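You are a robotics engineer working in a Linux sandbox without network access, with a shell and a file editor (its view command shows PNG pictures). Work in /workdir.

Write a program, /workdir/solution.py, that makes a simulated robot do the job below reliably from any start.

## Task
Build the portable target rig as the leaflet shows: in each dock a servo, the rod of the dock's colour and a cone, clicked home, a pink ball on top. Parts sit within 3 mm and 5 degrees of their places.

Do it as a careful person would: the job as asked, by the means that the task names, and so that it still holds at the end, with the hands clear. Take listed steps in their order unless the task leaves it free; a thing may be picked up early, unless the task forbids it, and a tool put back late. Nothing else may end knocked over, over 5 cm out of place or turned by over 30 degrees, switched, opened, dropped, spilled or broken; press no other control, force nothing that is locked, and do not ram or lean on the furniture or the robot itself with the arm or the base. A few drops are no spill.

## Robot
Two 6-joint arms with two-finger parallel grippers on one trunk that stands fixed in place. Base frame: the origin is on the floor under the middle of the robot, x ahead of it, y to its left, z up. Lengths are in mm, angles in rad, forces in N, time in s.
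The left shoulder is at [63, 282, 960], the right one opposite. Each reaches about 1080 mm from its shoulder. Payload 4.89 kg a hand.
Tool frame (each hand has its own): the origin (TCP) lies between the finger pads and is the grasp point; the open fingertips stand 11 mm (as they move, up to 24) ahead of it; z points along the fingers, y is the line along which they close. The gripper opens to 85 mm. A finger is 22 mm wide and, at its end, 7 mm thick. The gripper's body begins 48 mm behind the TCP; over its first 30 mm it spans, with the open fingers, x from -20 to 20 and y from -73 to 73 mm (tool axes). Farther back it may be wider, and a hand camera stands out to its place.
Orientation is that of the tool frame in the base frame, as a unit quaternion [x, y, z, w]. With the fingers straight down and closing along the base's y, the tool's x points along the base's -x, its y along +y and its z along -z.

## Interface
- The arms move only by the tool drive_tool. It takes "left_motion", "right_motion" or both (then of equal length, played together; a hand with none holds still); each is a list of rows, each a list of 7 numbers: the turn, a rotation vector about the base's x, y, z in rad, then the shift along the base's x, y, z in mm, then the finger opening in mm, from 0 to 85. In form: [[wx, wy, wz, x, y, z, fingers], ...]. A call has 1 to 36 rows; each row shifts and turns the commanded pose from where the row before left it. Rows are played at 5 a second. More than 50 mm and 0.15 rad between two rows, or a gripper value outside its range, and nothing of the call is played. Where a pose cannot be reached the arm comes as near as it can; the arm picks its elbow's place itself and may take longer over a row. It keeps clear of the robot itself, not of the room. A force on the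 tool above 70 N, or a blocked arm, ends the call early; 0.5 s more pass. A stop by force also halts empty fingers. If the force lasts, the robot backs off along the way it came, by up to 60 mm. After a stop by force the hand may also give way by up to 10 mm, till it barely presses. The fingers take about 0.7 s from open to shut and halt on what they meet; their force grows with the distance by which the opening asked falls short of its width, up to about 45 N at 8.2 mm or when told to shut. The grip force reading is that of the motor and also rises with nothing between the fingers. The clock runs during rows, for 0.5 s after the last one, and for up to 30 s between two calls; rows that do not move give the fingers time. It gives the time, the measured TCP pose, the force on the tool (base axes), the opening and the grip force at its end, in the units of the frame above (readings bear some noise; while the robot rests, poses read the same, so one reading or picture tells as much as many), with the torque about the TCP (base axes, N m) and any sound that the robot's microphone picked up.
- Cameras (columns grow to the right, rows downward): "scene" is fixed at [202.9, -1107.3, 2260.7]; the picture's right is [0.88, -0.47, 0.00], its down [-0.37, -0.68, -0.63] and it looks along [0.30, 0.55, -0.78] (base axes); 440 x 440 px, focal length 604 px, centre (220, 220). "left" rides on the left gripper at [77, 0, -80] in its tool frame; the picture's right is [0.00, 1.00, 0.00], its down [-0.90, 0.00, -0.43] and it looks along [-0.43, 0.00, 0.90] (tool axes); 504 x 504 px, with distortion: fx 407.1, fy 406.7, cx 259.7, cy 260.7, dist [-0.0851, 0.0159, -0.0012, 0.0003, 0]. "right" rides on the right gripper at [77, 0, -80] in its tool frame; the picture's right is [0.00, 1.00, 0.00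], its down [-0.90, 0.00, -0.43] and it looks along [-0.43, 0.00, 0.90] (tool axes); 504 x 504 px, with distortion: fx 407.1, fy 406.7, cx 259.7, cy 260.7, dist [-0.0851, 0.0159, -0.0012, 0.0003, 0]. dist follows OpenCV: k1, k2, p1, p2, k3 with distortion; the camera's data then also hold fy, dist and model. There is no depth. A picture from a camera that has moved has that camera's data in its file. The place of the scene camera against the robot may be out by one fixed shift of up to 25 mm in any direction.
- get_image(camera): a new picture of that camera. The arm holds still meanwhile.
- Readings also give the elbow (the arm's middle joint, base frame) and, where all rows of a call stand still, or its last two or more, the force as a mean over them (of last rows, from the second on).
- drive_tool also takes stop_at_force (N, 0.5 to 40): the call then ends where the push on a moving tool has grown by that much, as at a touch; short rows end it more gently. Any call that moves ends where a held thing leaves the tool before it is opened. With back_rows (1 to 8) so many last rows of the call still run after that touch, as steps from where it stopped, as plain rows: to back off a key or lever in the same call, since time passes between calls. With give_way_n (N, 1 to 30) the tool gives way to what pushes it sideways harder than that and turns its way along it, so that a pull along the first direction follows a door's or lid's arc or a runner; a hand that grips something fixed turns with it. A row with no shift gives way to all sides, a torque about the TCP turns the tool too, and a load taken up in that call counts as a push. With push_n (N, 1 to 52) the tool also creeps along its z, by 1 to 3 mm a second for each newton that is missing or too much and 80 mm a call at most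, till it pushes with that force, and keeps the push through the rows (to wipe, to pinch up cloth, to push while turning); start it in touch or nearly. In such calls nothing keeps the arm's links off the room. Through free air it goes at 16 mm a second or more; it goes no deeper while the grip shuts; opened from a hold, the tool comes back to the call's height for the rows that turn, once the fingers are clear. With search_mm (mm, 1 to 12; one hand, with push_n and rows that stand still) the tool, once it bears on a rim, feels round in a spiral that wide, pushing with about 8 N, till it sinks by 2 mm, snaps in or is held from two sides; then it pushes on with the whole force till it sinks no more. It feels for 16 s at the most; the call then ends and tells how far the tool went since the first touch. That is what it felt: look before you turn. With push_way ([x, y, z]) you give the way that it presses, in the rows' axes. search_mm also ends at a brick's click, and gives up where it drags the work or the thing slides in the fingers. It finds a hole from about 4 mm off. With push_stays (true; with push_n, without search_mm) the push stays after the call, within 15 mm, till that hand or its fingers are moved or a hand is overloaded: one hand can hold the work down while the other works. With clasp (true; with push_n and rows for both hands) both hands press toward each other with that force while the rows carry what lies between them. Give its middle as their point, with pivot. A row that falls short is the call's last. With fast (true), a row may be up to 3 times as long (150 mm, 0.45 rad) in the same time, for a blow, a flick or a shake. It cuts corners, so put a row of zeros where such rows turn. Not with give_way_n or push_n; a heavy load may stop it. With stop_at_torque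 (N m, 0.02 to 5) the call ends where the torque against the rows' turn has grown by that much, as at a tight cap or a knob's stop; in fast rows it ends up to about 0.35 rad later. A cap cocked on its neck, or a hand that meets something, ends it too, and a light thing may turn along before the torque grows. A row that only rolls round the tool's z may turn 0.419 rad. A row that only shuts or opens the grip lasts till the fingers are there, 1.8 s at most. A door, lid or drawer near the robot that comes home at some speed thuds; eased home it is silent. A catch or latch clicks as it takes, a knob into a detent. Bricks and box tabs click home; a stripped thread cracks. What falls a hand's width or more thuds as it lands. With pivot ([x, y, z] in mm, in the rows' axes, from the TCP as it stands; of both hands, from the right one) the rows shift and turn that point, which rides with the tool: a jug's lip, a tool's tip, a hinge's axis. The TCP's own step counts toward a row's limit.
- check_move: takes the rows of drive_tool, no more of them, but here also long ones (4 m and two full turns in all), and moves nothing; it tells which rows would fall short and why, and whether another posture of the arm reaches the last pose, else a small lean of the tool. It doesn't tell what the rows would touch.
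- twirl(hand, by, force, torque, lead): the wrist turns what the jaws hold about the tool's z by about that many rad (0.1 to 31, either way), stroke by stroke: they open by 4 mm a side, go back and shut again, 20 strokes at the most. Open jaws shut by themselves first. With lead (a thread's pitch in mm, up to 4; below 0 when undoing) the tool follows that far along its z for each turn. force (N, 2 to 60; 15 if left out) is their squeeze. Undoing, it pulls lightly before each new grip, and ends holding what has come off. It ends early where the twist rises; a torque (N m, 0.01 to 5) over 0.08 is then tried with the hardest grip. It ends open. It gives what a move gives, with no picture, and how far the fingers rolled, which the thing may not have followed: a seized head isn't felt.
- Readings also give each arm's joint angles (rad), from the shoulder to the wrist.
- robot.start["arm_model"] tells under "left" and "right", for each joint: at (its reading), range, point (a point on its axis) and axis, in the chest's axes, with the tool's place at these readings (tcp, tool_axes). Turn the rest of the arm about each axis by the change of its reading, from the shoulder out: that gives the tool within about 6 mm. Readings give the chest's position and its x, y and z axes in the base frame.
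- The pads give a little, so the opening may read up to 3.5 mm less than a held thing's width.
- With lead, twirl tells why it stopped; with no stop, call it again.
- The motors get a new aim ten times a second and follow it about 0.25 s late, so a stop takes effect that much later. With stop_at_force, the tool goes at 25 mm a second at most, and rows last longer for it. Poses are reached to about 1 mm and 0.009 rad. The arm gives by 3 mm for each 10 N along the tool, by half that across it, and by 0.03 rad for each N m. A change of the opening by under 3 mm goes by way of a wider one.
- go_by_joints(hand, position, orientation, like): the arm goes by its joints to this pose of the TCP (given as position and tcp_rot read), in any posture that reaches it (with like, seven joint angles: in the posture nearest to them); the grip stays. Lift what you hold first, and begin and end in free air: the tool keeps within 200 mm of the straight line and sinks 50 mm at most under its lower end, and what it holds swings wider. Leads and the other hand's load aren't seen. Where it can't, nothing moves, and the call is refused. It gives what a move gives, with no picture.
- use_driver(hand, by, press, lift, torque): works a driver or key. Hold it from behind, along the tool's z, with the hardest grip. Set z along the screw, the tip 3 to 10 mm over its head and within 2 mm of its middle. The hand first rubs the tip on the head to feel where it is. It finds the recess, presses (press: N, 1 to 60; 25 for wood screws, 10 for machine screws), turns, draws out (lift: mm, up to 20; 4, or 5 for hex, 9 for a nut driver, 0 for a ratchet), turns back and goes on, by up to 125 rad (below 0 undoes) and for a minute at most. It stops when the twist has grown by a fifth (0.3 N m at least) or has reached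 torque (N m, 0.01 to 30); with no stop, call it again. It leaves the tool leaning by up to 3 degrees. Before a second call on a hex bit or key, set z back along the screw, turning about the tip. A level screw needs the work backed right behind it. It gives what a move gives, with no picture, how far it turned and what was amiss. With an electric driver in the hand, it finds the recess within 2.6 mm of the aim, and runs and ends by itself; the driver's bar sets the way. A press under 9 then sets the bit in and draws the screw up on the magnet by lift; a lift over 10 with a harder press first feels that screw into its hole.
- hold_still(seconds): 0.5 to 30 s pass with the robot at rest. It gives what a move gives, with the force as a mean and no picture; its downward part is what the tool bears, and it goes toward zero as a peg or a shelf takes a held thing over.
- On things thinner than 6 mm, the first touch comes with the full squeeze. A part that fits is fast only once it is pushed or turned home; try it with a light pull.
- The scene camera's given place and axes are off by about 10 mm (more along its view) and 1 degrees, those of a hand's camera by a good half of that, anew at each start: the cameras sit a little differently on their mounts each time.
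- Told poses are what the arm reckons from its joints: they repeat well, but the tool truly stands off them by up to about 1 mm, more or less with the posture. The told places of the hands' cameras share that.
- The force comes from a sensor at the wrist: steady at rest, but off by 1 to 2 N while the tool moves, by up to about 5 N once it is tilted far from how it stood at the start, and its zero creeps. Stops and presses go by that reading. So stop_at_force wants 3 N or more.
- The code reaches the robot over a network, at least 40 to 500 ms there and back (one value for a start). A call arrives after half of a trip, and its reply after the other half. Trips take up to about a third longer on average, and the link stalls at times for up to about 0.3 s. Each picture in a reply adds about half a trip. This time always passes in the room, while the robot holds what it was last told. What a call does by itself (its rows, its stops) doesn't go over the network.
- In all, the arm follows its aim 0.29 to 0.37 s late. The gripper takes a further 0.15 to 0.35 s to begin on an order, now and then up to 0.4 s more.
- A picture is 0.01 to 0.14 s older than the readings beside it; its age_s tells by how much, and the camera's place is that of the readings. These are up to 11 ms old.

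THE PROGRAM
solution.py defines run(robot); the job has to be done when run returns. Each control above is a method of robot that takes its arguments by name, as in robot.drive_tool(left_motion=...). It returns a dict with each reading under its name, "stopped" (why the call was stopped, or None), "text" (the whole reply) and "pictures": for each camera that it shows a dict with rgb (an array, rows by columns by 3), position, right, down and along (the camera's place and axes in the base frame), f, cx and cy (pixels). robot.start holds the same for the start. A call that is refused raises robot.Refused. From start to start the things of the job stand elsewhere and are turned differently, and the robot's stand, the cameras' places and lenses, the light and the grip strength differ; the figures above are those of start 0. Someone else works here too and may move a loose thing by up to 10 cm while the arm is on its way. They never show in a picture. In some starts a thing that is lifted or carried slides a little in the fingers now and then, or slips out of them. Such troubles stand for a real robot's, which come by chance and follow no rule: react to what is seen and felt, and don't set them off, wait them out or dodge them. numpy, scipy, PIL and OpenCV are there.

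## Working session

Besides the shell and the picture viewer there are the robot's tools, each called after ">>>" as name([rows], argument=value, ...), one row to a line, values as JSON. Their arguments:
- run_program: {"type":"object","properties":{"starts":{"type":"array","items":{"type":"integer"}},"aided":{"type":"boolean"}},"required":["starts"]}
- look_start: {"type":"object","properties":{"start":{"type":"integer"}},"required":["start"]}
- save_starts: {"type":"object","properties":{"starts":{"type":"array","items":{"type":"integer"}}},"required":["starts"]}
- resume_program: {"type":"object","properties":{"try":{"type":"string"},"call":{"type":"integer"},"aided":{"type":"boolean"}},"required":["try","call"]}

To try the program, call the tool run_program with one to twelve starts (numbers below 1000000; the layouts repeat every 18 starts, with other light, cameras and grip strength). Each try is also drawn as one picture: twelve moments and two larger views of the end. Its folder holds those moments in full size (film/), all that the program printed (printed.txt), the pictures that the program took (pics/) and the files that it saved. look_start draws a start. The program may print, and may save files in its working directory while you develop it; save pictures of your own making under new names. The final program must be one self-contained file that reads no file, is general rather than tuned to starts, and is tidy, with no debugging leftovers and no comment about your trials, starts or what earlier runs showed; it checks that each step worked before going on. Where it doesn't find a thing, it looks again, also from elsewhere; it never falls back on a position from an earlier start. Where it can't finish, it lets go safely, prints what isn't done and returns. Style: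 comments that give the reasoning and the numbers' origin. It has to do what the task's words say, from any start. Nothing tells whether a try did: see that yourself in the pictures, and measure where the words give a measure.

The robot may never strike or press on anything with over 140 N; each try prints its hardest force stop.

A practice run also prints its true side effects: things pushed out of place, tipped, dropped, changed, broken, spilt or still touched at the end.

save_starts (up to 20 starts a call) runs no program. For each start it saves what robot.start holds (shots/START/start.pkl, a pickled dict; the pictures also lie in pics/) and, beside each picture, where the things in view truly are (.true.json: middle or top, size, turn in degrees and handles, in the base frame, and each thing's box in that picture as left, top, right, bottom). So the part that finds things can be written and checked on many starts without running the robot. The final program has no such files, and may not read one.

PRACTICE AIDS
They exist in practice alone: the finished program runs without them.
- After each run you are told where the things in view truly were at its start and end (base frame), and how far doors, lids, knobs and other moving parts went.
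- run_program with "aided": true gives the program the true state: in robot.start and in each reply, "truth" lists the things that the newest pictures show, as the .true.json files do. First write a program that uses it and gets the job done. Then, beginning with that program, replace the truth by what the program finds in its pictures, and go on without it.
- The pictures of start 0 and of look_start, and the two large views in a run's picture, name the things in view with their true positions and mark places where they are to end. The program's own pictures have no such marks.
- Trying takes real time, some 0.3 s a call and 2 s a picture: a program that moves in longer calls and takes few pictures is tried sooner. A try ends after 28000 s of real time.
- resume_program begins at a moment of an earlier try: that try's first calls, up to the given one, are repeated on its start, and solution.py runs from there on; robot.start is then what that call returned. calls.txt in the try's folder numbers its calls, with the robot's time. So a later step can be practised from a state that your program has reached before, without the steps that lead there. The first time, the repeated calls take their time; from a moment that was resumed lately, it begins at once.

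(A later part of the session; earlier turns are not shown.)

```bash
cd /workdir; cat src/70_job.py
```

```text
# ---------------------------------------------------------------------------
# The job
# ---------------------------------------------------------------------------
# Twenty parts, a few that have to be put aside first, and as many steps again for troubles.
MOST_STEPS = 60


class Trouble(Exception):
    """Something is not as it was thought to be. The job goes on after a fresh look at the place, or at everything."""

    def __init__(self, text, place=None):
        super().__init__(text)
        self.place = place


def is_loss(stopped):
    return "left the tool" in (stopped or "")


def note(*words):
    pass


class Job:
    def __init__(self, robot):
        readings = dict(robot.start)
        self.hands = {name: Hand(name, robot, readings) for name in HANDS}
        self.ground, self.parts = None, []
        self.random = np.random.default_rng(0)

    @property
    def planner(self):
        return Planner({name: hand.arm for name, hand in self.hands.items()}, self.ground, self.parts)

    def room(self):
        return Room(self.ground or UnseenGround, self.parts)

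    def bodies(self, without=None):
        return self.ground.bodies + [part.body for part in self.parts if part is not without]

    # -- Moving through free air ---------------------------------------------
    def go(self, hand, tool, spheres, pace=1.0):
        """Bring the tool to a pose; False if there is no way or the hand does not get there."""
        passage = Passage(hand.arm, self.room(), spheres, hand.tool, tool)
        way = passage.any()
        if not way or hand.travel(way, pace if passage.end_room.min() > 5 else 0.4):
            return False
        return norm(hand.tool[:3, 3] - tool[:3, 3]) < 4

    def reach(self, hand, tool, opening):
        """Go with an empty hand. The fingers need less room when they close on leaving and open on arriving."""
        if hand.opening > opening:
            hand.set_fingers(opening)
        there = self.go(hand, tool, hand_spheres(hand.opening))
        if there and hand.opening < opening:
            hand.set_fingers(opening)
        return there

    def park(self, hand):
        parked = hand.arm.parked
        if norm(hand.tool[:3, 3] - parked[:3, 3]) > 15 and not self.reach(hand, parked, FULL_GAP):
            hand.move([hand.tool, backed(hand.tool, 50)], stop_at_force=15)
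            self.reach(hand, parked, FULL_GAP)

    def use(self, name):
        for hand in self.hands.values():
            if hand.name != name:
                self.park(hand)
        return self.hands[name]

    # -- Looking round ---------------------------------------------------------
    def sweep(self, hand, aims):
        """Views for a list of (target, distance, azimuth, pitch, roll); from farther off where there is no room."""
        self.use(hand.name)
        spheres, views = hand_spheres(FULL_GAP), []
        for target, distance, *angles in aims:
            tools = np.array([aimed(target, distance + extra, *angles) for extra in (0, 60, 120, 180)])
            q, usable = hand.arm.solve(tools)
            usable &= self.room().clearance(*hand.arm.spheres(q, spheres)) > 20
            if usable.any() and self.reach(hand, tools[usable.argmax()], FULL_GAP):
                views.append(hand.look())
        return views

    def survey(self):
        """Look over the whole table with both hands, calibrate on the plate, and map the ground and the parts.

        Each later survey looks from somewhat different places."""
        views, plate = [], None
        shift = self.random.uniform(-40, 40, 3) * (1, 1, 0) * (self.ground is not None)
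        for hand in self.hands.values():
            s = hand.side
            above = self.sweep(hand, [((840, s * y, TABLE_Z) + shift, 510, 0, 25, 0) for y in (650, 430, 210, -10)])
            if self.ground is None:
                hand.camera.grey = table_colour(above)
            views += above
            plate = find_plate(views)
            middle = apply(plate, (-10, 30 * s, PLATE_H)) if plate is not None else np.array([800, 0, TABLE_Z])
            # Rolled views tell the camera's mount from the plate's place; flat ones show the parts from the side.
            views += self.sweep(hand, [(middle + shift, 380, -25 * s, 20, 75), (middle + shift, 380, -25 * s, 20, -75),
                                       (middle + shift, 380, -25 * s, 38, 0),
                                       ((930, 200 * s, 760) + shift, 400, 0, 25, 0),
                                       ((930, 480 * s, 760) + shift, 400, 0, 25, 0),
                                       ((730, 520 * s, 760) + shift, 400, 25 * s, 42, 0),
                                       ((720, 300 * s, 760) + shift, 400, -15 * s, 42, 0)])
        plate = find_plate(views)
        result = calibrate(views, plate) if plate is not None else None
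        if result is None or result.quality < 0.5:
            return
        self.parts = [seated(part.kind, part.dock, result.T) if part.dock else part for part in self.parts]
        self.ground = Ground(views, result.T, self.parts)
        self.take_stock(views)
        self.ground = Ground(views, result.T, self.parts)

    def look_round(self, place):
        """Look at a place from several sides, and find the parts that are missing there."""
        target, views = np.array([np.clip(place[0], 680, 1000), place[1], TABLE_Z + 30]), []
        for hand in sorted(self.hands.values(), key=lambda hand: -hand.side * target[1]):
            toward = np.degrees(heading(target - hand.arm.base))
            if len(views) < 4:
                views += self.sweep(hand, [(target, 370, toward + aside + self.random.uniform(-8, 8), pitch, 0)
                                           for aside, pitch in ((-45, 32), (0, 40), (45, 32), (20, 12), (-20, 18))])
        if len(views) > 1:
            self.take_stock(views)

    def take_stock(self, views):
        """Strike off the parts that are not where they were (those clicked home cannot leave); look for all missing."""
        self.parts = [part for part in self.parts if (part.dock and part.kind != "ball")
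                      or not is_gone(part, views_of(part.middle, views, 5), self.bodies(part), self.ground.plate)]
        if not self.knows_all():
            seats = [seat for kind in KINDS for seat in self.planner.ready_seats(kind)]
            for part in find_parts(views, self.ground, self.parts, seats):
                in_cone = [seat for seat in seats if seat.kind == part.kind == "ball" and norm(seat.middle - part.middle) < 6]
                self.parts.append(in_cone[0] if in_cone else part)
                note("found", part.shape, part.middle, np.degrees(part.lean))
        note("stock", len(self.parts))

    def inspect(self):
        """Look at the towers from both sides; True if every part shows in its place."""
        views = []
        for hand in self.hands.values():
            target = apply(self.ground.plate, (0, 70 * hand.side, 190))
            views += self.sweep(hand, [(target, 400, -35 * hand.side, 55, 0), (target, 400, 10 * hand.side, 50, 0)])
        for part in self.parts:
            note("inspect", part.shape, part.dock, np.array(filling(part, views, self.bodies(part), self.ground.plate)))
        self.take_stock(views)
        return self.knows_all()

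    def knows_all(self):
        return self.ground is not None and len(self.parts) == sum(PART_COUNT.values())

    def check_neighbours(self, view, part):
        """The loose parts near one that is to be taken must still be where the plan has them."""
        for other in self.planner.loose:
            if (norm(other.middle - view.tool[:3, 3]) < 220
                    and is_gone(other, [view], self.bodies(other) + [part.body], self.ground.plate)):
                self.parts[self.parts.index(other)] = part
                raise Trouble(f"a {other.name} is no longer in its place", other.middle)

    # -- Taking and putting ----------------------------------------------------
    def take(self, hand, move):
        """Pick a part up and return the grip as it really is; None if the part turns out to be fast in its seat."""
        part, grip = move.part, move.grip
        if not self.reach(hand, backed(move.start @ grip.T, BACK_OFF), grip.opening):
            hand.arm.mishaps.append(move.start @ grip.T)
            raise Trouble(f"the hand did not get to the {part.name}", hand.tool[:3, 3])
        view = hand.look()
        self.parts.remove(part)
        merit, seen = measure_resting(Part(part.shape, move.start), view, self.bodies(), self.ground.plate)
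        note("take", view, seen, merit, twist_between(move.start, seen.T))
        tool = seen.T @ grip.T

        def give_up(text):
            hand.arm.mishaps.append(tool)
            self.let_go(hand, grip)
            return Trouble(text, part.middle)

        if merit < 0.35 or norm(seen.middle - part.middle) > 5:
            hand.arm.mishaps.append(move.start @ grip.T)
            raise Trouble(f"the {part.name} is not where it was", part.middle)
        self.check_neighbours(view, seen)
        hand.move([view.tool, backed(tool, BACK_OFF - 5), tool], step=5, stop_at_force=7)
        if norm(hand.tool[:3, 3] - tool[:3, 3]) > 3:
            raise give_up(f"the fingers met something at the {part.name}")
        hand.set_fingers(BALL_OPENING if part.kind == "ball" else 0)
        note("shut", hand.gap, grip.width)
        if not -3.5 < hand.gap - shut_gap(part.shape, grip) < (10 if part.kind == "ball" else 2.5):
            raise give_up(f"the fingers did not get the {part.name}")
        stopped = hand.move([tool, raised(tool, lift_for(seen, self.room()))], step=5, stop_at_force=20)
        if stopped and not is_loss(stopped):
            hand.move([hand.tool, tool], step=5)
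            seats = [seat for seat in self.planner.ready_seats(part.kind)
                     if seat.shape == part.shape and norm(seat.middle - seen.middle) < 3]
            if not seats:
                raise give_up(f"the {part.name} is caught on something")
            self.let_go(hand, grip)
            self.parts += seats
            return None
        held = self.check_grip(hand, hand.look(), part.shape, grip, 2.5)
        if part.kind != "rod" and norm(held.T[:3, 3] - grip.T[:3, 3]) > 10:
            # Little of so short a part is left between the pads. It is still over its place, so it is taken anew.
            hand.move([hand.tool, tool], step=2.5, stop_at_force=4)
            raise give_up(f"the {part.name} has slid in the fingers")
        return held

    def let_go(self, hand, grip):
        hand.set_fingers(grip.opening)
        hand.move([hand.tool, backed(hand.tool, BACK_OFF)], step=15)

    def check_grip(self, hand, view, shape, grip, slack=0.0):
        """The grip as a view shows it now; a change of less than slack (mm) is passed over."""
        lost = hand.gap < 3
        if not lost:
            merit, seen = measure_held(shape, grip, view, self.bodies(), self.ground.plate)
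            change = twist_between(inverse(grip.T), inverse(view.tool) @ seen.T)
            note("held", view, seen, merit, change, hand.gap)
            # The fingers do not shut on a ball, so only the picture can tell whether it is still there.
            lost = shape == "ball" and (is_gone(seen, [view], view.fingers(), self.ground.plate) or norm(change[3:]) > 24)
        if lost:
            hand.set_fingers(grip.opening)
            raise Trouble(f"the {Part(shape, None).name} has slipped from the fingers", hand.tool[:3, 3])
        if merit < 0.3 or max(norm(change[3:]), 60 * norm(change[:3])) < slack:
            return grip
        return grip._replace(T=inverse(seen.T) @ view.tool)

    def seat_in(self, view, goal, held):
        """How far the view shows a seat to be from where it is reckoned; the hand's own errors are part of that."""
        plate = self.ground.plate
        if goal.kind == "servo":
            result = fit(PLATE, plate, (0.002, 0.002, 0.004, 1.5, 1.5, 0.6), pose(goal.T[:3, 3]), [view],
                         self.bodies()[1:] + [held.body])
            note("seat", view, Body(PLATE, result.T), result.quality, result.length, twist_between(plate, result.T))
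            return result.T @ inverse(plate) if result.quality > 0.35 or result.length < 40 else None
        under = next(part for part in self.parts
                     if part.dock == goal.dock and part.kind == KINDS[KINDS.index(goal.kind) - 1])
        others = self.bodies(under) + [held.body]
        merit, seen = measure(under, (0.004, 0.004, 0.004, 1.2, 1.2, 0.6), pose(goal.T[:3, 3]), view, others, plate)
        note("seat", view, seen, merit, twist_between(under.T, seen.T))
        if merit > 0.35:
            return seen.T @ inverse(under.T)
        return None if is_gone(under, [view], others, plate) else np.eye(4)

    def click_home(self, hand, start, tool):
        """Lower a part into its socket; True once it is fast. It clicks at about 5 N."""
        def still_loose(stopped):
            note("  press", hand.tool[:3, 3] - tool[:3, 3], hand.clicked, hand.read("force"))
            return not hand.clicked and not is_loss(stopped)

        hand.clicked = False
        pressing = still_loose(hand.move([start, raised(tool, start[2, 3] - tool[2, 3] - 3), raised(tool, -3)],
                                         step=2.5, stop_at_force=7))
        if pressing and hand.tool[2, 3] > tool[2, 3] + 3:
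            pressing = still_loose(hand.wait(4, push_n=13, push_way=[0, 0, -1], search_mm=4))
        if pressing and hand.tool[2, 3] < tool[2, 3] + 4:
            if still_loose(hand.wait(6, push_n=14, push_way=[0, 0, -1])):
                # No click was heard: a light pull tells whether the part is fast.
                deep = hand.tool
                hand.move([deep, raised(deep, 9)], step=1.5, stop_at_force=19)
                return hand.tool[2, 3] < deep[2, 3] + 2
        return hand.clicked

    def put(self, hand, grip, goal):
        """Put the held part at a goal. Returns None when that is done, and else the grip that still holds it."""
        lift, T = LIFT[goal.kind], None
        for _ in range(4):
            if T is None:
                cost, T = rate(hand.arm, self.room(), goal.shape, grip, goal.T)
                if cost == np.inf:
                    break
                # A ball that fell at speed would roll far.
                if not self.go(hand, raised(T @ grip.T, lift), carried_spheres(goal.shape, grip),
                               0.6 if goal.kind == "ball" else 1.0):
                    return self.check_grip(hand, hand.look(), goal.shape, grip)
            view = hand.look()
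            grip = self.check_grip(hand, view, goal.shape, grip)
            change = twist_between(view.tool, raised(T @ grip.T, lift))
            if norm(change[3:]) > 8 or norm(change[:3]) > 0.06:
                T = None
                continue
            offset = self.seat_in(view, goal, Part(goal.shape, view.tool @ inverse(grip.T))) if goal.dock else np.eye(4)
            if offset is None:
                break
            tool = offset @ T @ grip.T
            if goal.dock and goal.kind != "ball":
                done = self.click_home(hand, view.tool, tool)
            else:
                stopped = hand.move([view.tool, raised(tool, lift - 3), raised(tool, -1)], step=2.5, stop_at_force=4)
                note("set", hand.tool[:3, 3] - tool[:3, 3], hand.read("force"))
                # The bare table may be met early, by a part that has slid down; a cone must be met where it is.
                done = hand.tool[2, 3] < tool[2, 3] + 4 or not (goal.dock or is_loss(stopped))
            if done:
                self.let_go(hand, grip)
                self.confirm(hand.look(), Part(goal.shape, T, goal.dock), goal)
                return None
            hand.move([hand.tool, raised(hand.tool, lift + tool[2, 3] - hand.tool[2, 3])], step=5)
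        return grip

    def confirm(self, view, placed, goal):
        merit, seen = measure_resting(placed, view, self.bodies(), self.ground.plate)
        note("after", view, seen, merit, twist_between(placed.T, seen.T))
        if is_gone(placed, [view], self.bodies(), self.ground.plate):
            raise Trouble(f"the {goal.name} did not stay where it was put", goal.middle)
        self.parts.append(goal if goal.dock or merit < 0.35 else seen)

    def put_aside(self, hand, grip, part):
        """Get rid of a held part: where it came from, on a free spot, or as a last resort on whatever is beneath."""
        for spot in [part] + self.planner.spots(Part(part.shape, hand.tool @ inverse(grip.T))):
            grip = self.put(hand, grip, spot)
            if grip is None:
                return
        hand.move([hand.tool, raised(hand.tool, TABLE_Z - hand.tool[2, 3])], step=5, stop_at_force=5)
        self.let_go(hand, grip)

    def carry_out(self, move):
        hand = self.use(move.hand)
        note("move", move)
        if isinstance(move, Nudge):
            return self.push(hand, move)
        grip = self.take(hand, move)
        grip = grip and self.put(hand, grip, move.goal)
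        if grip:
            hand.arm.mishaps.append(move.start @ move.grip.T)
            self.put_aside(hand, grip, move.part)
            raise Trouble(f"the {move.part.name} could not be put in its place")

    def push(self, hand, nudge):
        """Push a part gently with the fingertips, and look where it has got to."""
        before = backed(nudge.start, BACK_OFF)
        hand.arm.mishaps.append(nudge.start)
        if self.reach(hand, before, 0.0):
            if not hand.move([hand.tool, before, nudge.start], step=5, stop_at_force=7):
                hand.move([nudge.start, nudge.end], step=4, stop_at_force=7)
                hand.move([hand.tool, nudge.start], step=10)
            hand.move([hand.tool, before], step=15)
        self.parts.remove(nudge.part)
        self.look_round(nudge.part.middle)

    # -- The whole ---------------------------------------------------------------
    def next_move(self, tidy, in_order):
        """The leaflet's order is all servos, then the rods, the cones and the balls."""
        planner = self.planner
        for kind in filter(planner.wanted, KINDS):
            for move in planner.moves(kind, tidy):
                if planner.has_way(move, self.hands[move.hand].tool):
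                    return move
            if in_order:
                break
        return None

    def build(self):
        """Move after move. A part that cannot be found or fitted holds up the rest for two surveys."""
        tidy, vain_surveys = True, 0
        for _ in range(MOST_STEPS):
            patient = vain_surveys < 2
            move = self.next_move(tidy, patient) if self.knows_all() or (self.ground and not patient) else None
            if move:
                try:
                    self.carry_out(move)
                    tidy = tidy and not (isinstance(move, Move) and move.goal.dock)
                except Trouble as trouble:
                    print(f"{trouble}; looking again")
                    self.survey() if trouble.place is None else self.look_round(trouble.place)
                    tidy, vain_surveys = True, 0
            elif self.knows_all() and not self.planner.loose:
                if self.inspect():
                    return
            elif vain_surveys < 4:
                known = len(self.parts)
                self.survey()
                vain_surveys = 0 if len(self.parts) > known else vain_surveys + 1
            else:
                return

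    def report(self):
        missing = [f"the {kind} in the {dock} dock" for dock in DOCK_AT for kind in KINDS
                   if not any(part.dock == dock and part.kind == kind for part in self.parts)]
        print(f"Not done: {', '.join(missing)}." if missing else "The rig is built.")


def run(robot):
    job = Job(robot)
    job.build()
    for hand in job.hands.values():
        job.park(hand)
    job.report()
```

```bash
cd /workdir; cat src/10_geometry.py src/20_models.py src/40_arm.py
```

```text
import itertools
from collections import namedtuple
from functools import cache, cached_property

import cv2
import numpy as np
from scipy.sparse.csgraph import dijkstra
from scipy.spatial import ConvexHull
from scipy.spatial.transform import Rotation

# ---------------------------------------------------------------------------
# Poses: 4 x 4 matrices, lengths in mm
# ---------------------------------------------------------------------------
EX, EY, EZ = np.eye(3)
rad, norm = np.radians, np.linalg.norm


def unit(v):
    return v / np.maximum(norm(v, axis=-1, keepdims=True), 1e-12)


def turn(rotvec):
    return Rotation.from_rotvec(rotvec).as_matrix()


def rotvec(R):
    return Rotation.from_matrix(R).as_rotvec()


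def pose(p=(0, 0, 0), R=None):
    T = np.eye(4)
    T[:3, 3] = p
    if R is not None:
        T[:3, :3] = R
    return T


def upright(p, yaw=0.0):
    return pose(p, turn(yaw * EZ))


def inverse(T):
    return pose(-T[:3, :3].T @ T[:3, 3], T[:3, :3].T)


def apply(T, points):
    return np.asarray(points, float) @ T[:3, :3].T + T[:3, 3]


def shifted(T, by):
    return pose(T[:3, 3] + by, T[:3, :3])


def twisted(T, twist):
    """T turned by twist[:3] about its own origin and shifted by twist[3:], both in its own axes."""
    return T @ pose(twist[3:], turn(twist[:3]))


def twist_between(A, B):
    D = inverse(A) @ B
    return np.r_[rotvec(D[:3, :3]), D[:3, 3]]


def angle_between(a, b):
    return np.arctan2(norm(np.cross(a, b)), a @ b)


def swing(a, b):
    """The shortest turn that takes direction a to direction b."""
    return turn(unit(np.cross(a, b)) * angle_between(a, b))


def heading(v):
    return np.arctan2(v[1], v[0])


def wrap(angle):
    return (angle + np.pi) % (2 * np.pi) - np.pi


# ---------------------------------------------------------------------------
# Shapes: every thing is a list of convex solids, each with a look
# ---------------------------------------------------------------------------
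# Colours as the hand cameras show them, as multiples of the grey table top.
LOOKS = {
    "table": (1.0, 1.0, 1.0), "black": (0.17, 0.17, 0.17), "finger": (0.27, 0.27, 0.27),
    "plate": (0.52, 0.53, 0.56), "wall": (0.88, 0.88, 0.88), "white": (1.2, 1.2, 1.2),
    "wood": (1.18, 0.94, 0.64), "pink": (1.25, 0.47, 1.05), "red": (1.1, 0.28, 0.26),
    "blue": (0.24, 0.5, 1.05), "yellow": (1.35, 1.15, 0.22), "green": (0.26, 0.75, 0.32),
    "bracket": (1.1, 1.1, 1.12),
}


class Polytope:
    """The convex hull of some points, with its face planes and its edges."""

    def __init__(self, points, look):
        hull = ConvexHull(points)
        self.look, self.corners = look, hull.points[hull.vertices]
        self.middle = (self.corners.min(0) + self.corners.max(0)) / 2
        self.inside = self.corners.mean(0)
        self.radius = norm(self.corners - self.middle, axis=1).max()
        self.planes = hull.equations[np.unique(hull.equations.round(4) + 0.0, axis=0, return_index=True)[1]]
        edges = [(*np.delete(simplex, k), f, g)
                 for f, simplex in enumerate(hull.simplices) for k, g in enumerate(hull.neighbors[f])
                 if f < g and hull.equations[f, :3] @ hull.equations[g, :3] < 0.99999]
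        a, b, f, g = np.array(edges).T
        self.edge_from, self.edge_to = hull.points[a], hull.points[b]
        self.edge_faces = hull.equations[f], hull.equations[g]

    def depth(self, points):
        return -(points @ self.planes[:, :3].T + self.planes[:, 3]).max(1)

    def rim(self, eye):
        """Start and end points of the edges that outline the solid for an eye."""
        facing = [face[:, :3] @ eye + face[:, 3] > 0 for face in self.edge_faces]
        on_rim = facing[0] != facing[1]
        return self.edge_from[on_rim], self.edge_to[on_rim]

    def hit(self, eye, rays):
        """How far each ray goes until it enters the solid (inf where it misses)."""
        outside = self.planes[:, :3] @ eye + self.planes[:, 3]
        rate = rays @ self.planes[:, :3].T
        t = -outside / np.where(np.abs(rate) < 1e-12, 1e-12, rate)
        enter = np.where(rate < 0, t, -np.inf).max(1)
        leave = np.where(rate >= 0, t, np.inf).min(1)
        return np.where((enter < leave) & (enter > 0), enter, np.inf)


class Sphere:
    def __init__(self, radius, look):
        self.look, self.radius = look, radius
        self.middle = self.inside = np.zeros(3)
        self.corners = radius * np.array(list(itertools.product((-1, 1), repeat=3)))

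    def depth(self, points):
        return self.radius - norm(points, axis=1)

    def rim(self, eye):
        d = max(norm(eye), self.radius + 1)
        a = np.linspace(0, 2 * np.pi, 73)
        circle = np.c_[np.cos(a), np.sin(a), 0 * a] @ swing(EZ, unit(eye + 1e-6)).T
        points = eye * (self.radius / d) ** 2 + circle * self.radius * np.sqrt(1 - (self.radius / d) ** 2)
        return points[:-1], points[1:]

    def hit(self, eye, rays):
        along = -rays @ eye
        square = along ** 2 - eye @ eye + self.radius ** 2
        return np.where((square > 0) & (along > 0), along - np.sqrt(np.abs(square)), np.inf)


def box(xs, ys, zs, look):
    return Polytope(list(itertools.product(xs, ys, zs)), look)


def lathe(profile, look, sides=32):
    """A round solid about z from (radius, height) pairs; the polygon has the circle's mean radius."""
    a = (np.arange(sides) + 0.5) * 2 * np.pi / sides
    grow = 3 / (1 + 2 * np.cos(np.pi / sides))
    return Polytope([(r * grow * np.cos(t), r * grow * np.sin(t), z) for r, z in profile for t in a], look)


def both(v):
    return -v, v


Body = namedtuple("Body", "solids T")


# ---------------------------------------------------------------------------
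# The kit. Sizes were measured in close pictures; each part's origin is the
# middle of its foot (a ball's: its centre), with z along its axis.
# ---------------------------------------------------------------------------
TABLE_Z = 740.0
PLATE_HALF, PLATE_H = (94.3, 199.4), 10.0
DOCK_AT = {"red": (-35, 150), "blue": (45, 75), "yellow": (-35, 0), "green": (45, -75), "white": (-35, -150)}
DOCK_FLOOR, DOCK_RIM, LABEL_BEFORE_DOCK = 13.0, 20.3, 34.0
ROD_LENGTH = {"red": 90, "blue": 170, "yellow": 110, "green": 150, "white": 130}
SERVO_H, SOCKET_FLOOR = 83.5, 64.0
CONE_H, CONE_R, CONE_BORE = 57.6, 24.4, 17.0
BALL_R, BALL_IN_CONE = 29.0, 78.0
# The balls are foam. Told to close to 35 mm, the fingers squeeze one to 38 mm with about 5 N.
BALL_OPENING, BALL_SQUEEZED = 35.0, 38.0
TRAY_H, RACK_H, RACK_FLOOR = 12.0, 22.0, 2.0


def plate_solids():
    solids = [box(both(PLATE_HALF[0]), both(PLATE_HALF[1]), (0, PLATE_H), "plate")]
    rim = (DOCK_RIM - 0.1, DOCK_RIM)
    for colour, (x, y) in DOCK_AT.items():
        label = [(x - LABEL_BEFORE_DOCK + sx * u, y + sy * v, z) for sx in (-1, 1) for sy in (-1, 1)
                 for u, v in ((9.9, 16.1), (8.9, 18.5), (6.6, 19.5)) for z in (PLATE_H, PLATE_H + 0.1)]
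        solids += [Polytope(label, colour), box((x - 16.8, x + 16.8), (y - 20.8, y + 20.8), (PLATE_H, rim[0]), "wall")]
        for s in (-1, 1):
            solids += [box((x + s * 14, x + s * 16.8), (y - 20.8, y + 20.8), rim, "white"),
                       box((x - 14, x + 14), (y + s * 18, y + s * 20.8), rim, "white")]
    return solids


def servo_solids():
    """A black case and socket, and a pale bracket that hangs on a black hub."""
    half, full = np.linspace(0, np.pi, 9), np.arange(16) * np.pi / 8
    arm = [(-10.4, 60.6), (10.4, 60.6)] + [(10.4 * np.cos(a), 38.2 - 10.4 * np.sin(a)) for a in half]
    return [box(both(17.35), both(13.4), (0, 49.6), "black"),
            lathe([(7.75, 63.4), (7.75, SERVO_H - 0.5), (7.25, SERVO_H)], "black", 24),
            box(both(23.9), both(10.4), (60.6, 63.4), "bracket"),
            Polytope([(x, 9.8 * np.cos(a), 38.2 + 9.8 * np.sin(a)) for x in both(21.1) for a in full], "black"),
            *(Polytope([(s * x, y, z) for x in (21.1, 23.9) for y, z in arm], "bracket") for s in (-1, 1))]


def rod_solids(colour):
    top = ROD_LENGTH[colour]
    return [lathe([(3.2, 0), (4, 0.8), (4, 26.5)], "black", 16),
            lathe([(6, 26.5), (6.5, 27), (6.5, 55.9), (6, 56.4)], colour, 16),
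            lathe([(4, 56.4), (4, top - 0.8), (3.2, top)], "black", 16)]


def squeezed_ball_solids():
    round_ball = lathe([(BALL_R * np.sin(a), BALL_R * np.cos(a)) for a in np.linspace(0.1, np.pi - 0.1, 15)], "pink")
    return [Polytope(round_ball.corners[:, [0, 2, 1]] * (1, BALL_SQUEEZED / 2 / BALL_R, 1), "pink")]


PLATE = plate_solids()
SOLIDS = {
    "servo": servo_solids(),
    "cone": [lathe([(7.75, 0), (7.75, 17.5)], "black", 24),
             lathe([(7.75, 17.5), (CONE_R, 49.8), (CONE_R, CONE_H)], "black")],
    "ball": [Sphere(BALL_R - 0.2, "pink")],
    "squeezed ball": squeezed_ball_solids(),
    **{colour: rod_solids(colour) for colour in ROD_LENGTH},
}

# Simpler hulls for keeping clear: a block is (half x, half y), a round is (lower radius, upper radius).
Hull = namedtuple("Hull", "form a b low high")
HULLS = {
    "servo": [Hull("block", 17.5, 13.5, 0, 50), Hull("block", 24, 10.5, 28, 63.5), Hull("round", 8, 8, 63, SERVO_H)],
    "cone": [Hull("round", 8, 8, 0, 17.5), Hull("round", 8, CONE_R, 17.5, 50), Hull("round", CONE_R, CONE_R, 50, CONE_H)],
    "ball": [Hull("ball", BALL_R, BALL_R, -BALL_R, BALL_R)],
    **{colour: [Hull("round", 4, 4, 0, top), Hull("round", 6.5, 6.5, 26.5, 56.5)] for colour, top in ROD_LENGTH.items()},
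}


def hull_distance(hull, p):
    if hull.form == "ball":
        return norm(p, axis=-1) - hull.a
    height = np.maximum(hull.low - p[..., 2], p[..., 2] - hull.high)
    if hull.form == "block":
        gaps = np.stack([np.abs(p[..., 0]) - hull.a, np.abs(p[..., 1]) - hull.b, height], -1)
    else:
        slope = (hull.b - hull.a) / (hull.high - hull.low)
        radius = hull.a + slope * (np.clip(p[..., 2], hull.low, hull.high) - hull.low)
        gaps = np.stack([(np.hypot(p[..., 0], p[..., 1]) - radius) / np.hypot(1, slope), height], -1)
    return norm(np.maximum(gaps, 0), axis=-1) + np.minimum(gaps.max(-1), 0)


def part_distance(shape, points):
    return np.min([hull_distance(hull, points) for hull in HULLS[shape]], 0)


def beads(a, b, radius, spacing):
    """Spheres (x, y, z, radius) in a row from a to b."""
    points = np.linspace(a, b, int(np.ceil(norm(np.subtract(b, a)) / spacing)) + 1)
    return np.c_[points, np.full(len(points), radius)]


# A carried part, as spheres that fill it.
BEADS = {
    "servo": np.vstack([beads((-8, 0, 12), (8, 0, 12), 18, 20), beads((-13, 0, 36), (13, 0, 36), 16, 15),
                        beads((-15, 0, 55), (15, 0, 55), 14, 15), [(0, 0, 75, 11)]]),
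    "cone": np.array([(0, 0, 7, 10), (0, 0, 22, 13), (0, 0, 36, 19)]
                     + [(14 * np.cos(a), 14 * np.sin(a), 50, 12) for a in np.arange(6) * np.pi / 3]),
    "ball": np.array([(0, 0, 0, BALL_R)]),
    **{colour: beads((0, 0, 4), (0, 0, top - 4), 7, 10) for colour, top in ROD_LENGTH.items()},
}


def kind_of(shape):
    return "rod" if shape in ROD_LENGTH else shape.split()[-1]


class Part:
    """shape is 'servo', 'cone', 'ball' or a rod's colour; dock is where it is fitted, if it is."""

    def __init__(self, shape, T, dock=None):
        self.shape, self.T, self.dock = shape, T, dock
        self.kind = kind_of(shape)
        self.name = f"{shape} rod" if self.kind == "rod" else self.kind

    @property
    def body(self):
        return Body(SOLIDS[self.shape], self.T)

    @property
    def middle(self):
        return apply(self.T, middle_of(self.shape))

    @property
    def corners(self):
        return apply(self.T, np.vstack([solid.corners for solid in SOLIDS[self.shape]]))

    @property
    def bounds(self):
        if self.kind == "ball":
            return self.middle - BALL_R, self.middle + BALL_R
        return self.corners.min(0), self.corners.max(0)

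    @property
    def lean(self):
        return 0.0 if self.kind == "ball" else angle_between(self.T[:3, 2], EZ)


def gap_between(a, b):
    beads = BEADS[a.shape]
    return (part_distance(b.shape, apply(inverse(b.T) @ a.T, beads[:, :3])) - beads[:, 3]).min()


KINDS = ["servo", "rod", "cone", "ball"]
# How a part lies on level ground: a servo on its face or on its bracket, a cone on its foot and its rim.
LYING = {"servo": [turn(rad(90) * EX), turn(rad(80) * EY)], "rod": [turn(rad(-90) * EY)],
         "cone": [turn(rad(-71.5) * EY)], "ball": []}


def seated(kind, dock, plate):
    """The part of this kind as it sits in a dock's tower. Each reaches down to the floor of its socket."""
    rod_top = DOCK_FLOOR + SOCKET_FLOOR + ROD_LENGTH[dock]
    height = {"servo": DOCK_FLOOR, "rod": DOCK_FLOOR + SOCKET_FLOOR, "cone": rod_top - CONE_BORE,
              "ball": rod_top - CONE_BORE + BALL_IN_CONE}[kind]
    return Part(dock if kind == "rod" else kind, plate @ upright((*DOCK_AT[dock], height), np.pi / 2), dock)


def middle_of(shape):
    return EZ * {"servo": SERVO_H, "cone": CONE_H, **ROD_LENGTH}.get(shape, 0) / 2


# ---------------------------------------------------------------------------
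# The hand
# ---------------------------------------------------------------------------
FULL_GAP = 85.0
FINGERS_DOWN = np.diag([-1.0, 1.0, -1.0])
CAMERA_IN_TOOL = pose((76.7, 0, -79.7), turn(-np.arcsin(0.4307) * EY) @ turn(np.pi / 2 * EZ))


def fingertip(gap):
    """How far the tips stand ahead of the TCP: they swing on 57.5 mm links, from 11 mm (open) to 24 mm (shut)."""
    return np.sqrt(57.5 ** 2 - (gap / 2 - 5.6) ** 2) - 33


# One finger as the camera sees it, from the inner edge of its tip: pad, pad carrier and linkage.
FINGER = [box(both(11.3), (0, 7), (-38, 0), "finger"), box(both(8), (6, 15), (-40, -4), "finger"),
          Polytope([(x, y, z) for x in both(20) for y, z in ((1, -40), (8, -35), (33, -42), (48, -85), (-3, -85))],
                   "finger")]


def finger_bodies(gap):
    return [(FINGER, upright((0, side * gap / 2, fingertip(gap)), yaw)) for side, yaw in ((1, 0), (-1, np.pi))]


def hand_spheres(gap):
    """The gripper with its camera as spheres in the tool frame."""
    y, tip = gap / 2, fingertip(gap)
    elbow = (0, 58 + 5 * gap / FULL_GAP, -72 - 14 * gap / FULL_GAP)
    finger = np.vstack(
        [beads((x, y + 3.5, tip - 3.5), (x, y + 3.5, tip - 34), 4.2, 8) for x in (-7.5, 0, 7.5)]
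        + [[(x, y + v, tip - 0.7, 0.7) for x in both(10) for v in (0.7, 6.3)],
           beads((0, y + 8, tip - 12), (0, y + 9, tip - 36), 8, 9)]
        + [beads((x, y + 9, tip - 46), (x, 14, -82), 9, 12) for x in both(12)]
        + [beads((x, y + 22, tip - 50), np.add(elbow, (x, 0, 0)), 11, 12) for x in both(6)])
    trunk = np.vstack([beads((x, -16, -60), (x, 16, -60), 12, 11) for x in (-9, 0, 9)]
                      + [beads((0, -42, -88), (0, 42, -88), 24, 21), beads((0, 0, -118), (0, 0, -150), 43, 32),
                         beads((-36, 0, -88), (-36, 0, -102), 26, 14),
                         beads((38, 0, -120), (70, 0, -104), 9, 10), [(82, 0, -94, 22)]])
    return np.vstack([finger, finger * (1, -1, 1, 1), trunk])


# ---------------------------------------------------------------------------
# Arm kinematics and keeping clear
# ---------------------------------------------------------------------------
HANDS = {"left": 1, "right": -1}


def cross(a, b):
    return np.stack([a[..., i] * b[..., j] - a[..., j] * b[..., i] for i, j in ((1, 2), (2, 0), (0, 1))], -1)


def dot(a, b):
    return (a * b).sum(-1)


class Arm:
    """Closed-form model of one arm, elbow up, with its lengths taken from robot.start["arm_model"].

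    Angles: heading of the arm's plane, shoulder (from upright), elbow (from straight),
    wrist pitch (from level), wrist lean (out of the plane), roll of the tool."""

    # The joints' ranges less a margin; the elbow keeps 6 mm of reach in hand, and the lean
    # stays well away from 90 degrees, where the wrist is singular.
    LOW = np.array([-1.7, -0.9, 0.24, -1.3, -1.2, -2.95])
    HIGH = np.array([1.7, 1.5, 2.5, 1.6, 1.2, 2.95])

    def __init__(self, hand, start):
        model = start["arm_model"][hand]
        base, _, _, elbow, wrist, lean, roll = np.array(model["point"], float)
        across, pitch_axis = np.array(model["axis"][1]), np.array(model["axis"][5])
        # Out of the other arm's way and of its pictures, before the table's edge.
        self.parked = pose((470, 450 * HANDS[hand], 1100), FINGERS_DOWN)
        self.mishaps = []
        self.base = base + start["chest position"]
        self.upper, self.fore = (norm(np.cross(v, across)) for v in (elbow - base, wrist - elbow))
        self.offset = (lean - base) @ across
        self.knuckle = abs((roll - lean) @ pitch_axis)
        self.tool = norm(np.array(model["tcp"]) - lean - pitch_axis * ((roll - lean) @ pitch_axis))

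    def solve(self, Ts):
        """Angles for a stack of tool poses, and which of the poses can be reached."""
        z, x = Ts[:, :3, 2], Ts[:, :3, 0]
        to = Ts[:, :3, 3] - self.tool * z - self.base
        plane = np.arctan2(to[:, 1], to[:, 0]) - np.arcsin(np.clip(self.offset / norm(to[:, :2], axis=1), -1, 1))
        ahead, across = self.axes(plane)
        knuckle = unit(cross(z, across))
        wrist = to - self.knuckle * knuckle
        out, up = dot(wrist, ahead), wrist[:, 2]
        elbow = np.arccos(np.clip((out ** 2 + up ** 2 - self.upper ** 2 - self.fore ** 2)
                                  / (2 * self.upper * self.fore), -1, 1))
        shoulder = np.arctan2(out, up) - np.arctan2(self.fore * np.sin(elbow), self.upper + self.fore * np.cos(elbow))
        q = np.c_[plane, shoulder, elbow, np.arctan2(knuckle[:, 2], dot(knuckle, ahead)),
                  np.arcsin(np.clip(dot(z, across), -1, 1)), np.arctan2(dot(cross(-knuckle, x), z), dot(-knuckle, x))]
        return q, ((q > self.LOW) & (q < self.HIGH)).all(1) & (q[:, 1:4].sum(1) < 4.6)

    def strain(self, q):
        """A cost that grows toward the joints' limits, where there is no room left for corrections."""
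        spare = np.minimum(q - self.LOW, self.HIGH - q)
        return 3 * (np.maximum(1 - spare / 0.3, 0) ** 2).sum(1) + 0.2 * q[:, 5] ** 2 + 0.7 * q[:, 4] ** 2

    def bad_luck(self, Ts):
        """A cost for tool poses like those in which a grip has failed before, so that another is tried."""
        cost = np.zeros(len(Ts))
        for T in self.mishaps:
            alike = (Ts[:, :3, :3] * T[:3, :3]).sum((1, 2)) > 1 + 2 * np.cos(0.45)
            cost += 4 * (alike & (norm(Ts[:, :3, 3] - T[:3, 3], axis=1) < 25))
        return cost

    @staticmethod
    def axes(plane):
        c, s = np.cos(plane), np.sin(plane)
        return np.c_[c, s, 0 * c], np.c_[-s, c, 0 * c]

    def place(self, q):
        """Tool poses for a stack of angles, and spheres round the arm's links."""
        ahead, across = self.axes(q[:, 0])
        cos, sin = np.cos(q)[:, :, None], np.sin(q)[:, :, None]
        bend = (q[:, 1] + q[:, 2])[:, None]
        elbow = self.base + self.upper * (sin[:, 1] * ahead + cos[:, 1] * EZ)
        wrist = elbow + self.fore * (np.sin(bend) * ahead + np.cos(bend) * EZ)
        knuckle = cos[:, 3] * ahead + sin[:, 3] * EZ
        z = -cos[:, 4] * cross(knuckle, across) + sin[:, 4] * across
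        x = -cos[:, 5] * knuckle - sin[:, 5] * cross(z, knuckle)
        inner = wrist + self.offset * across
        head = inner + self.knuckle * knuckle
        Ts = np.tile(np.eye(4), (len(q), 1, 1))
        Ts[:, :3] = np.stack([x, cross(z, x), z, head + self.tool * z], -1)
        # Housings: 40 mm round the wrist joints and forearm, 60 mm at the elbow, and 6 mm to spare.
        links = [(elbow, elbow + self.offset * across, 66, 3), (elbow, wrist, 48, 11),
                 (wrist - 0.16 * self.offset * across, inner, 48, 5), (inner - 20 * knuckle, head, 47, 5),
                 (head - 20 * z, head + 70 * z, 47, 4)]
        centres = np.concatenate([np.linspace(a, b, n, axis=1) for a, b, _, n in links], 1)
        return Ts, centres, np.concatenate([np.full(n, r) for _, _, r, n in links])

    def spheres(self, q, carried):
        """Centres and radii of the arm's spheres and of those that its tool carries."""
        Ts, centres, radii = self.place(q)
        moved = carried[:, :3] @ Ts[:, :3, :3].transpose(0, 2, 1) + Ts[:, None, :3, 3]
        return np.concatenate([moved, centres], 1), np.r_[carried[:, 3], radii]


class Room:
    """What there is to bump into: the ground, and parts as (shape, pose)."""

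    FAR = 30.0  # clearances are not told apart beyond this

    def __init__(self, ground, parts):
        self.ground, self.things = ground, list(parts)
        self.parts = [(part.shape, inverse(part.T), *part.bounds) for part in parts]

    def clearance(self, centres, radii):
        """The least free distance for each row of spheres."""
        least = (self.ground.distance(centres) - radii).min(1, initial=self.FAR)
        flat, flat_radii = centres.reshape(-1, 3), np.tile(radii, len(centres))
        if not self.parts:
            return least
        low_enough = np.flatnonzero(flat[:, 2] - flat_radii < max(high[2] for *_, high in self.parts) + self.FAR)
        for shape, to_part, low, high in self.parts:
            near = low_enough
            for axis in (1, 0, 2):
                value, slack = flat[near, axis], flat_radii[near] + self.FAR
                near = near[(value > low[axis] - slack) & (value < high[axis] + slack)]
            if len(near):
                distance = part_distance(shape, apply(to_part, flat[near])) - flat_radii[near]
                np.minimum.at(least, near // len(radii), distance)
        return least


def line_poses(A, B, step, turn_step=0.1):
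    """Poses on the straight way from A (left out) to B."""
    spin, shift = rotvec(B[:3, :3] @ A[:3, :3].T), B[:3, 3] - A[:3, 3]
    count = int(max(1, np.ceil(norm(shift) / step), np.ceil(norm(spin) / turn_step)))
    return np.array([pose(A[:3, 3] + s * shift, turn(s * spin) @ A[:3, :3]) for s in np.arange(1, count + 1) / count])


def joint_line(arm, a, b, step):
    """Angles from a (left out) to b, so dense that no part of the hand moves by more than about step."""
    Ts = arm.place(np.linspace(a, b, 9))[0]
    travel = norm(np.diff(Ts[:, :3, 3], axis=0), axis=1).max() * 8 + 120 * np.abs(b - a)[3:].sum()
    return np.linspace(a, b, int(np.ceil(travel / step)) + 2)[1:]


class Passage:
    """The search for a free way between two tool poses.

    Ways are lines in joint space, which cannot leave the arm's range. They keep a margin, except that
    close to an end they may be as tight as that end is."""

    def __init__(self, arm, room, carried, start, goal):
        self.arm, self.room, self.carried = arm, room, carried
        self.ends = arm.solve(np.array([start, goal]))[0]
        self.end_room = self.clearance(self.ends) - 1.5

    def clearance(self, q):
        return self.room.clearance(*self.arm.spheres(q, self.carried))

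    def advance(self, a, b, margin):
        """How far the line from a to b is free: b itself if all of it is."""
        q = joint_line(self.arm, a, b, min(0.85 * margin, 12))
        away = np.abs(q[:, None] - self.ends).max(2) * 700
        needed = np.minimum(self.end_room + 0.1 * np.maximum(away - 25, 0), margin).min(1)
        blocked = np.flatnonzero(self.clearance(q) < needed)
        return b if not len(blocked) else q[blocked[0] - 2] if blocked[0] > 1 else a

    def plain(self, margin):
        """The corners of a way that is direct or leads over raised and drawn-back copies of its ends, or None."""
        copies = []
        for T in self.arm.place(self.ends)[0]:
            inward = unit((self.arm.base - T[:3, 3]) * (1, 1, 0))
            copies += [shifted(T, up * EZ + back * inward)
                       for up in (0, 40, 90, 150, 220, 300) for back in (0, 50, 120, 220)]
            copies += [shifted(T, up * EZ - back * T[:3, 2]) for up in (0, 40) for back in (50, 110)]
        q, usable = self.arm.solve(np.array(copies))
        nodes = np.vstack([self.ends, q[usable & (self.clearance(q) >= margin)]])
        at = self.arm.place(nodes)[0][:, :3, 3]
        cost = norm(at[:, None] - at, axis=2) + 100 * norm(nodes[:, None] - nodes, axis=2) + 40
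        nodes, checked = list(nodes), set()
        # Lazy search: take the cheapest way, check its legs, drop one that is blocked, and again.
        for _ in range(120):
            before = dijkstra(cost, indices=0, return_predecessors=True)[1]
            way = [1]
            while before[way[-1]] >= 0:
                way.append(before[way[-1]])
            if len(way) == 1:
                break
            for a, b in zip(way[1:], way):
                if (a, b) not in checked and self.advance(nodes[a], nodes[b], margin) is not nodes[b]:
                    cost[a, b] = cost[b, a] = 0
                    break
                checked.add((a, b))
            else:
                return [nodes[k] for k in way[-2::-1]]
        return None

    def winding(self, margin):
        """The corners of a way out of a pocket, or None: two random trees grow from the ends until they meet."""
        random, spread = np.random.default_rng(0), np.array([0.1, 0.15, 0.3, 0.25, 0.25, 0.4])
        trees = [[[end]] for end in self.ends]

        def nearest(tree, q):
            return tree[norm(([branch[-1] for branch in tree] - q) / spread, axis=1).argmin()]

        for k in range(500):
            tree, other = trees[k % 2], trees[1 - k % 2]
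            aim = np.clip(tree[random.integers(len(tree))][-1] + spread * random.normal(size=6), Arm.LOW, Arm.HIGH)
            branch = nearest(tree, aim)
            tip = self.advance(branch[-1], aim, margin)
            if tip is not branch[-1]:
                tree.append(branch + [tip])
                mate = nearest(other, tip)
                if self.advance(mate[-1], tip, margin) is tip:
                    return self.straightened((tree[-1] + mate[::-1])[::-1 if k % 2 else 1], margin)
        return None

    def straightened(self, way, margin):
        corners, at = [], 0
        while at < len(way) - 1:
            at = next((k for k in range(len(way) - 1, at + 1, -1) if self.advance(way[at], way[k], margin) is way[k]), at + 1)
            corners.append(way[at])
        return corners

    def any(self):
        """A wide margin is best: a part may have slid down in the fingers, or been moved by someone."""
        return self.plain(28.0) or self.plain(14.0) or self.winding(14.0) or self.winding(8.0)


def aimed(target, distance, azimuth, pitch, roll=0.0):
    """The tool pose whose camera looks at target from that far, pitch degrees off straight down."""
    along = turn(rad(azimuth) * EZ) @ turn(-rad(pitch) * EY) @ -EZ
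    R = turn(rad(azimuth) * EZ) @ swing(FINGERS_DOWN @ CAMERA_IN_TOOL[:3, 2], turn(-rad(pitch) * EY) @ -EZ)
    R = turn(rad(roll) * along) @ R @ FINGERS_DOWN
    return pose(np.asarray(target, float) - distance * along - R @ CAMERA_IN_TOOL[:3, 3], R)
```

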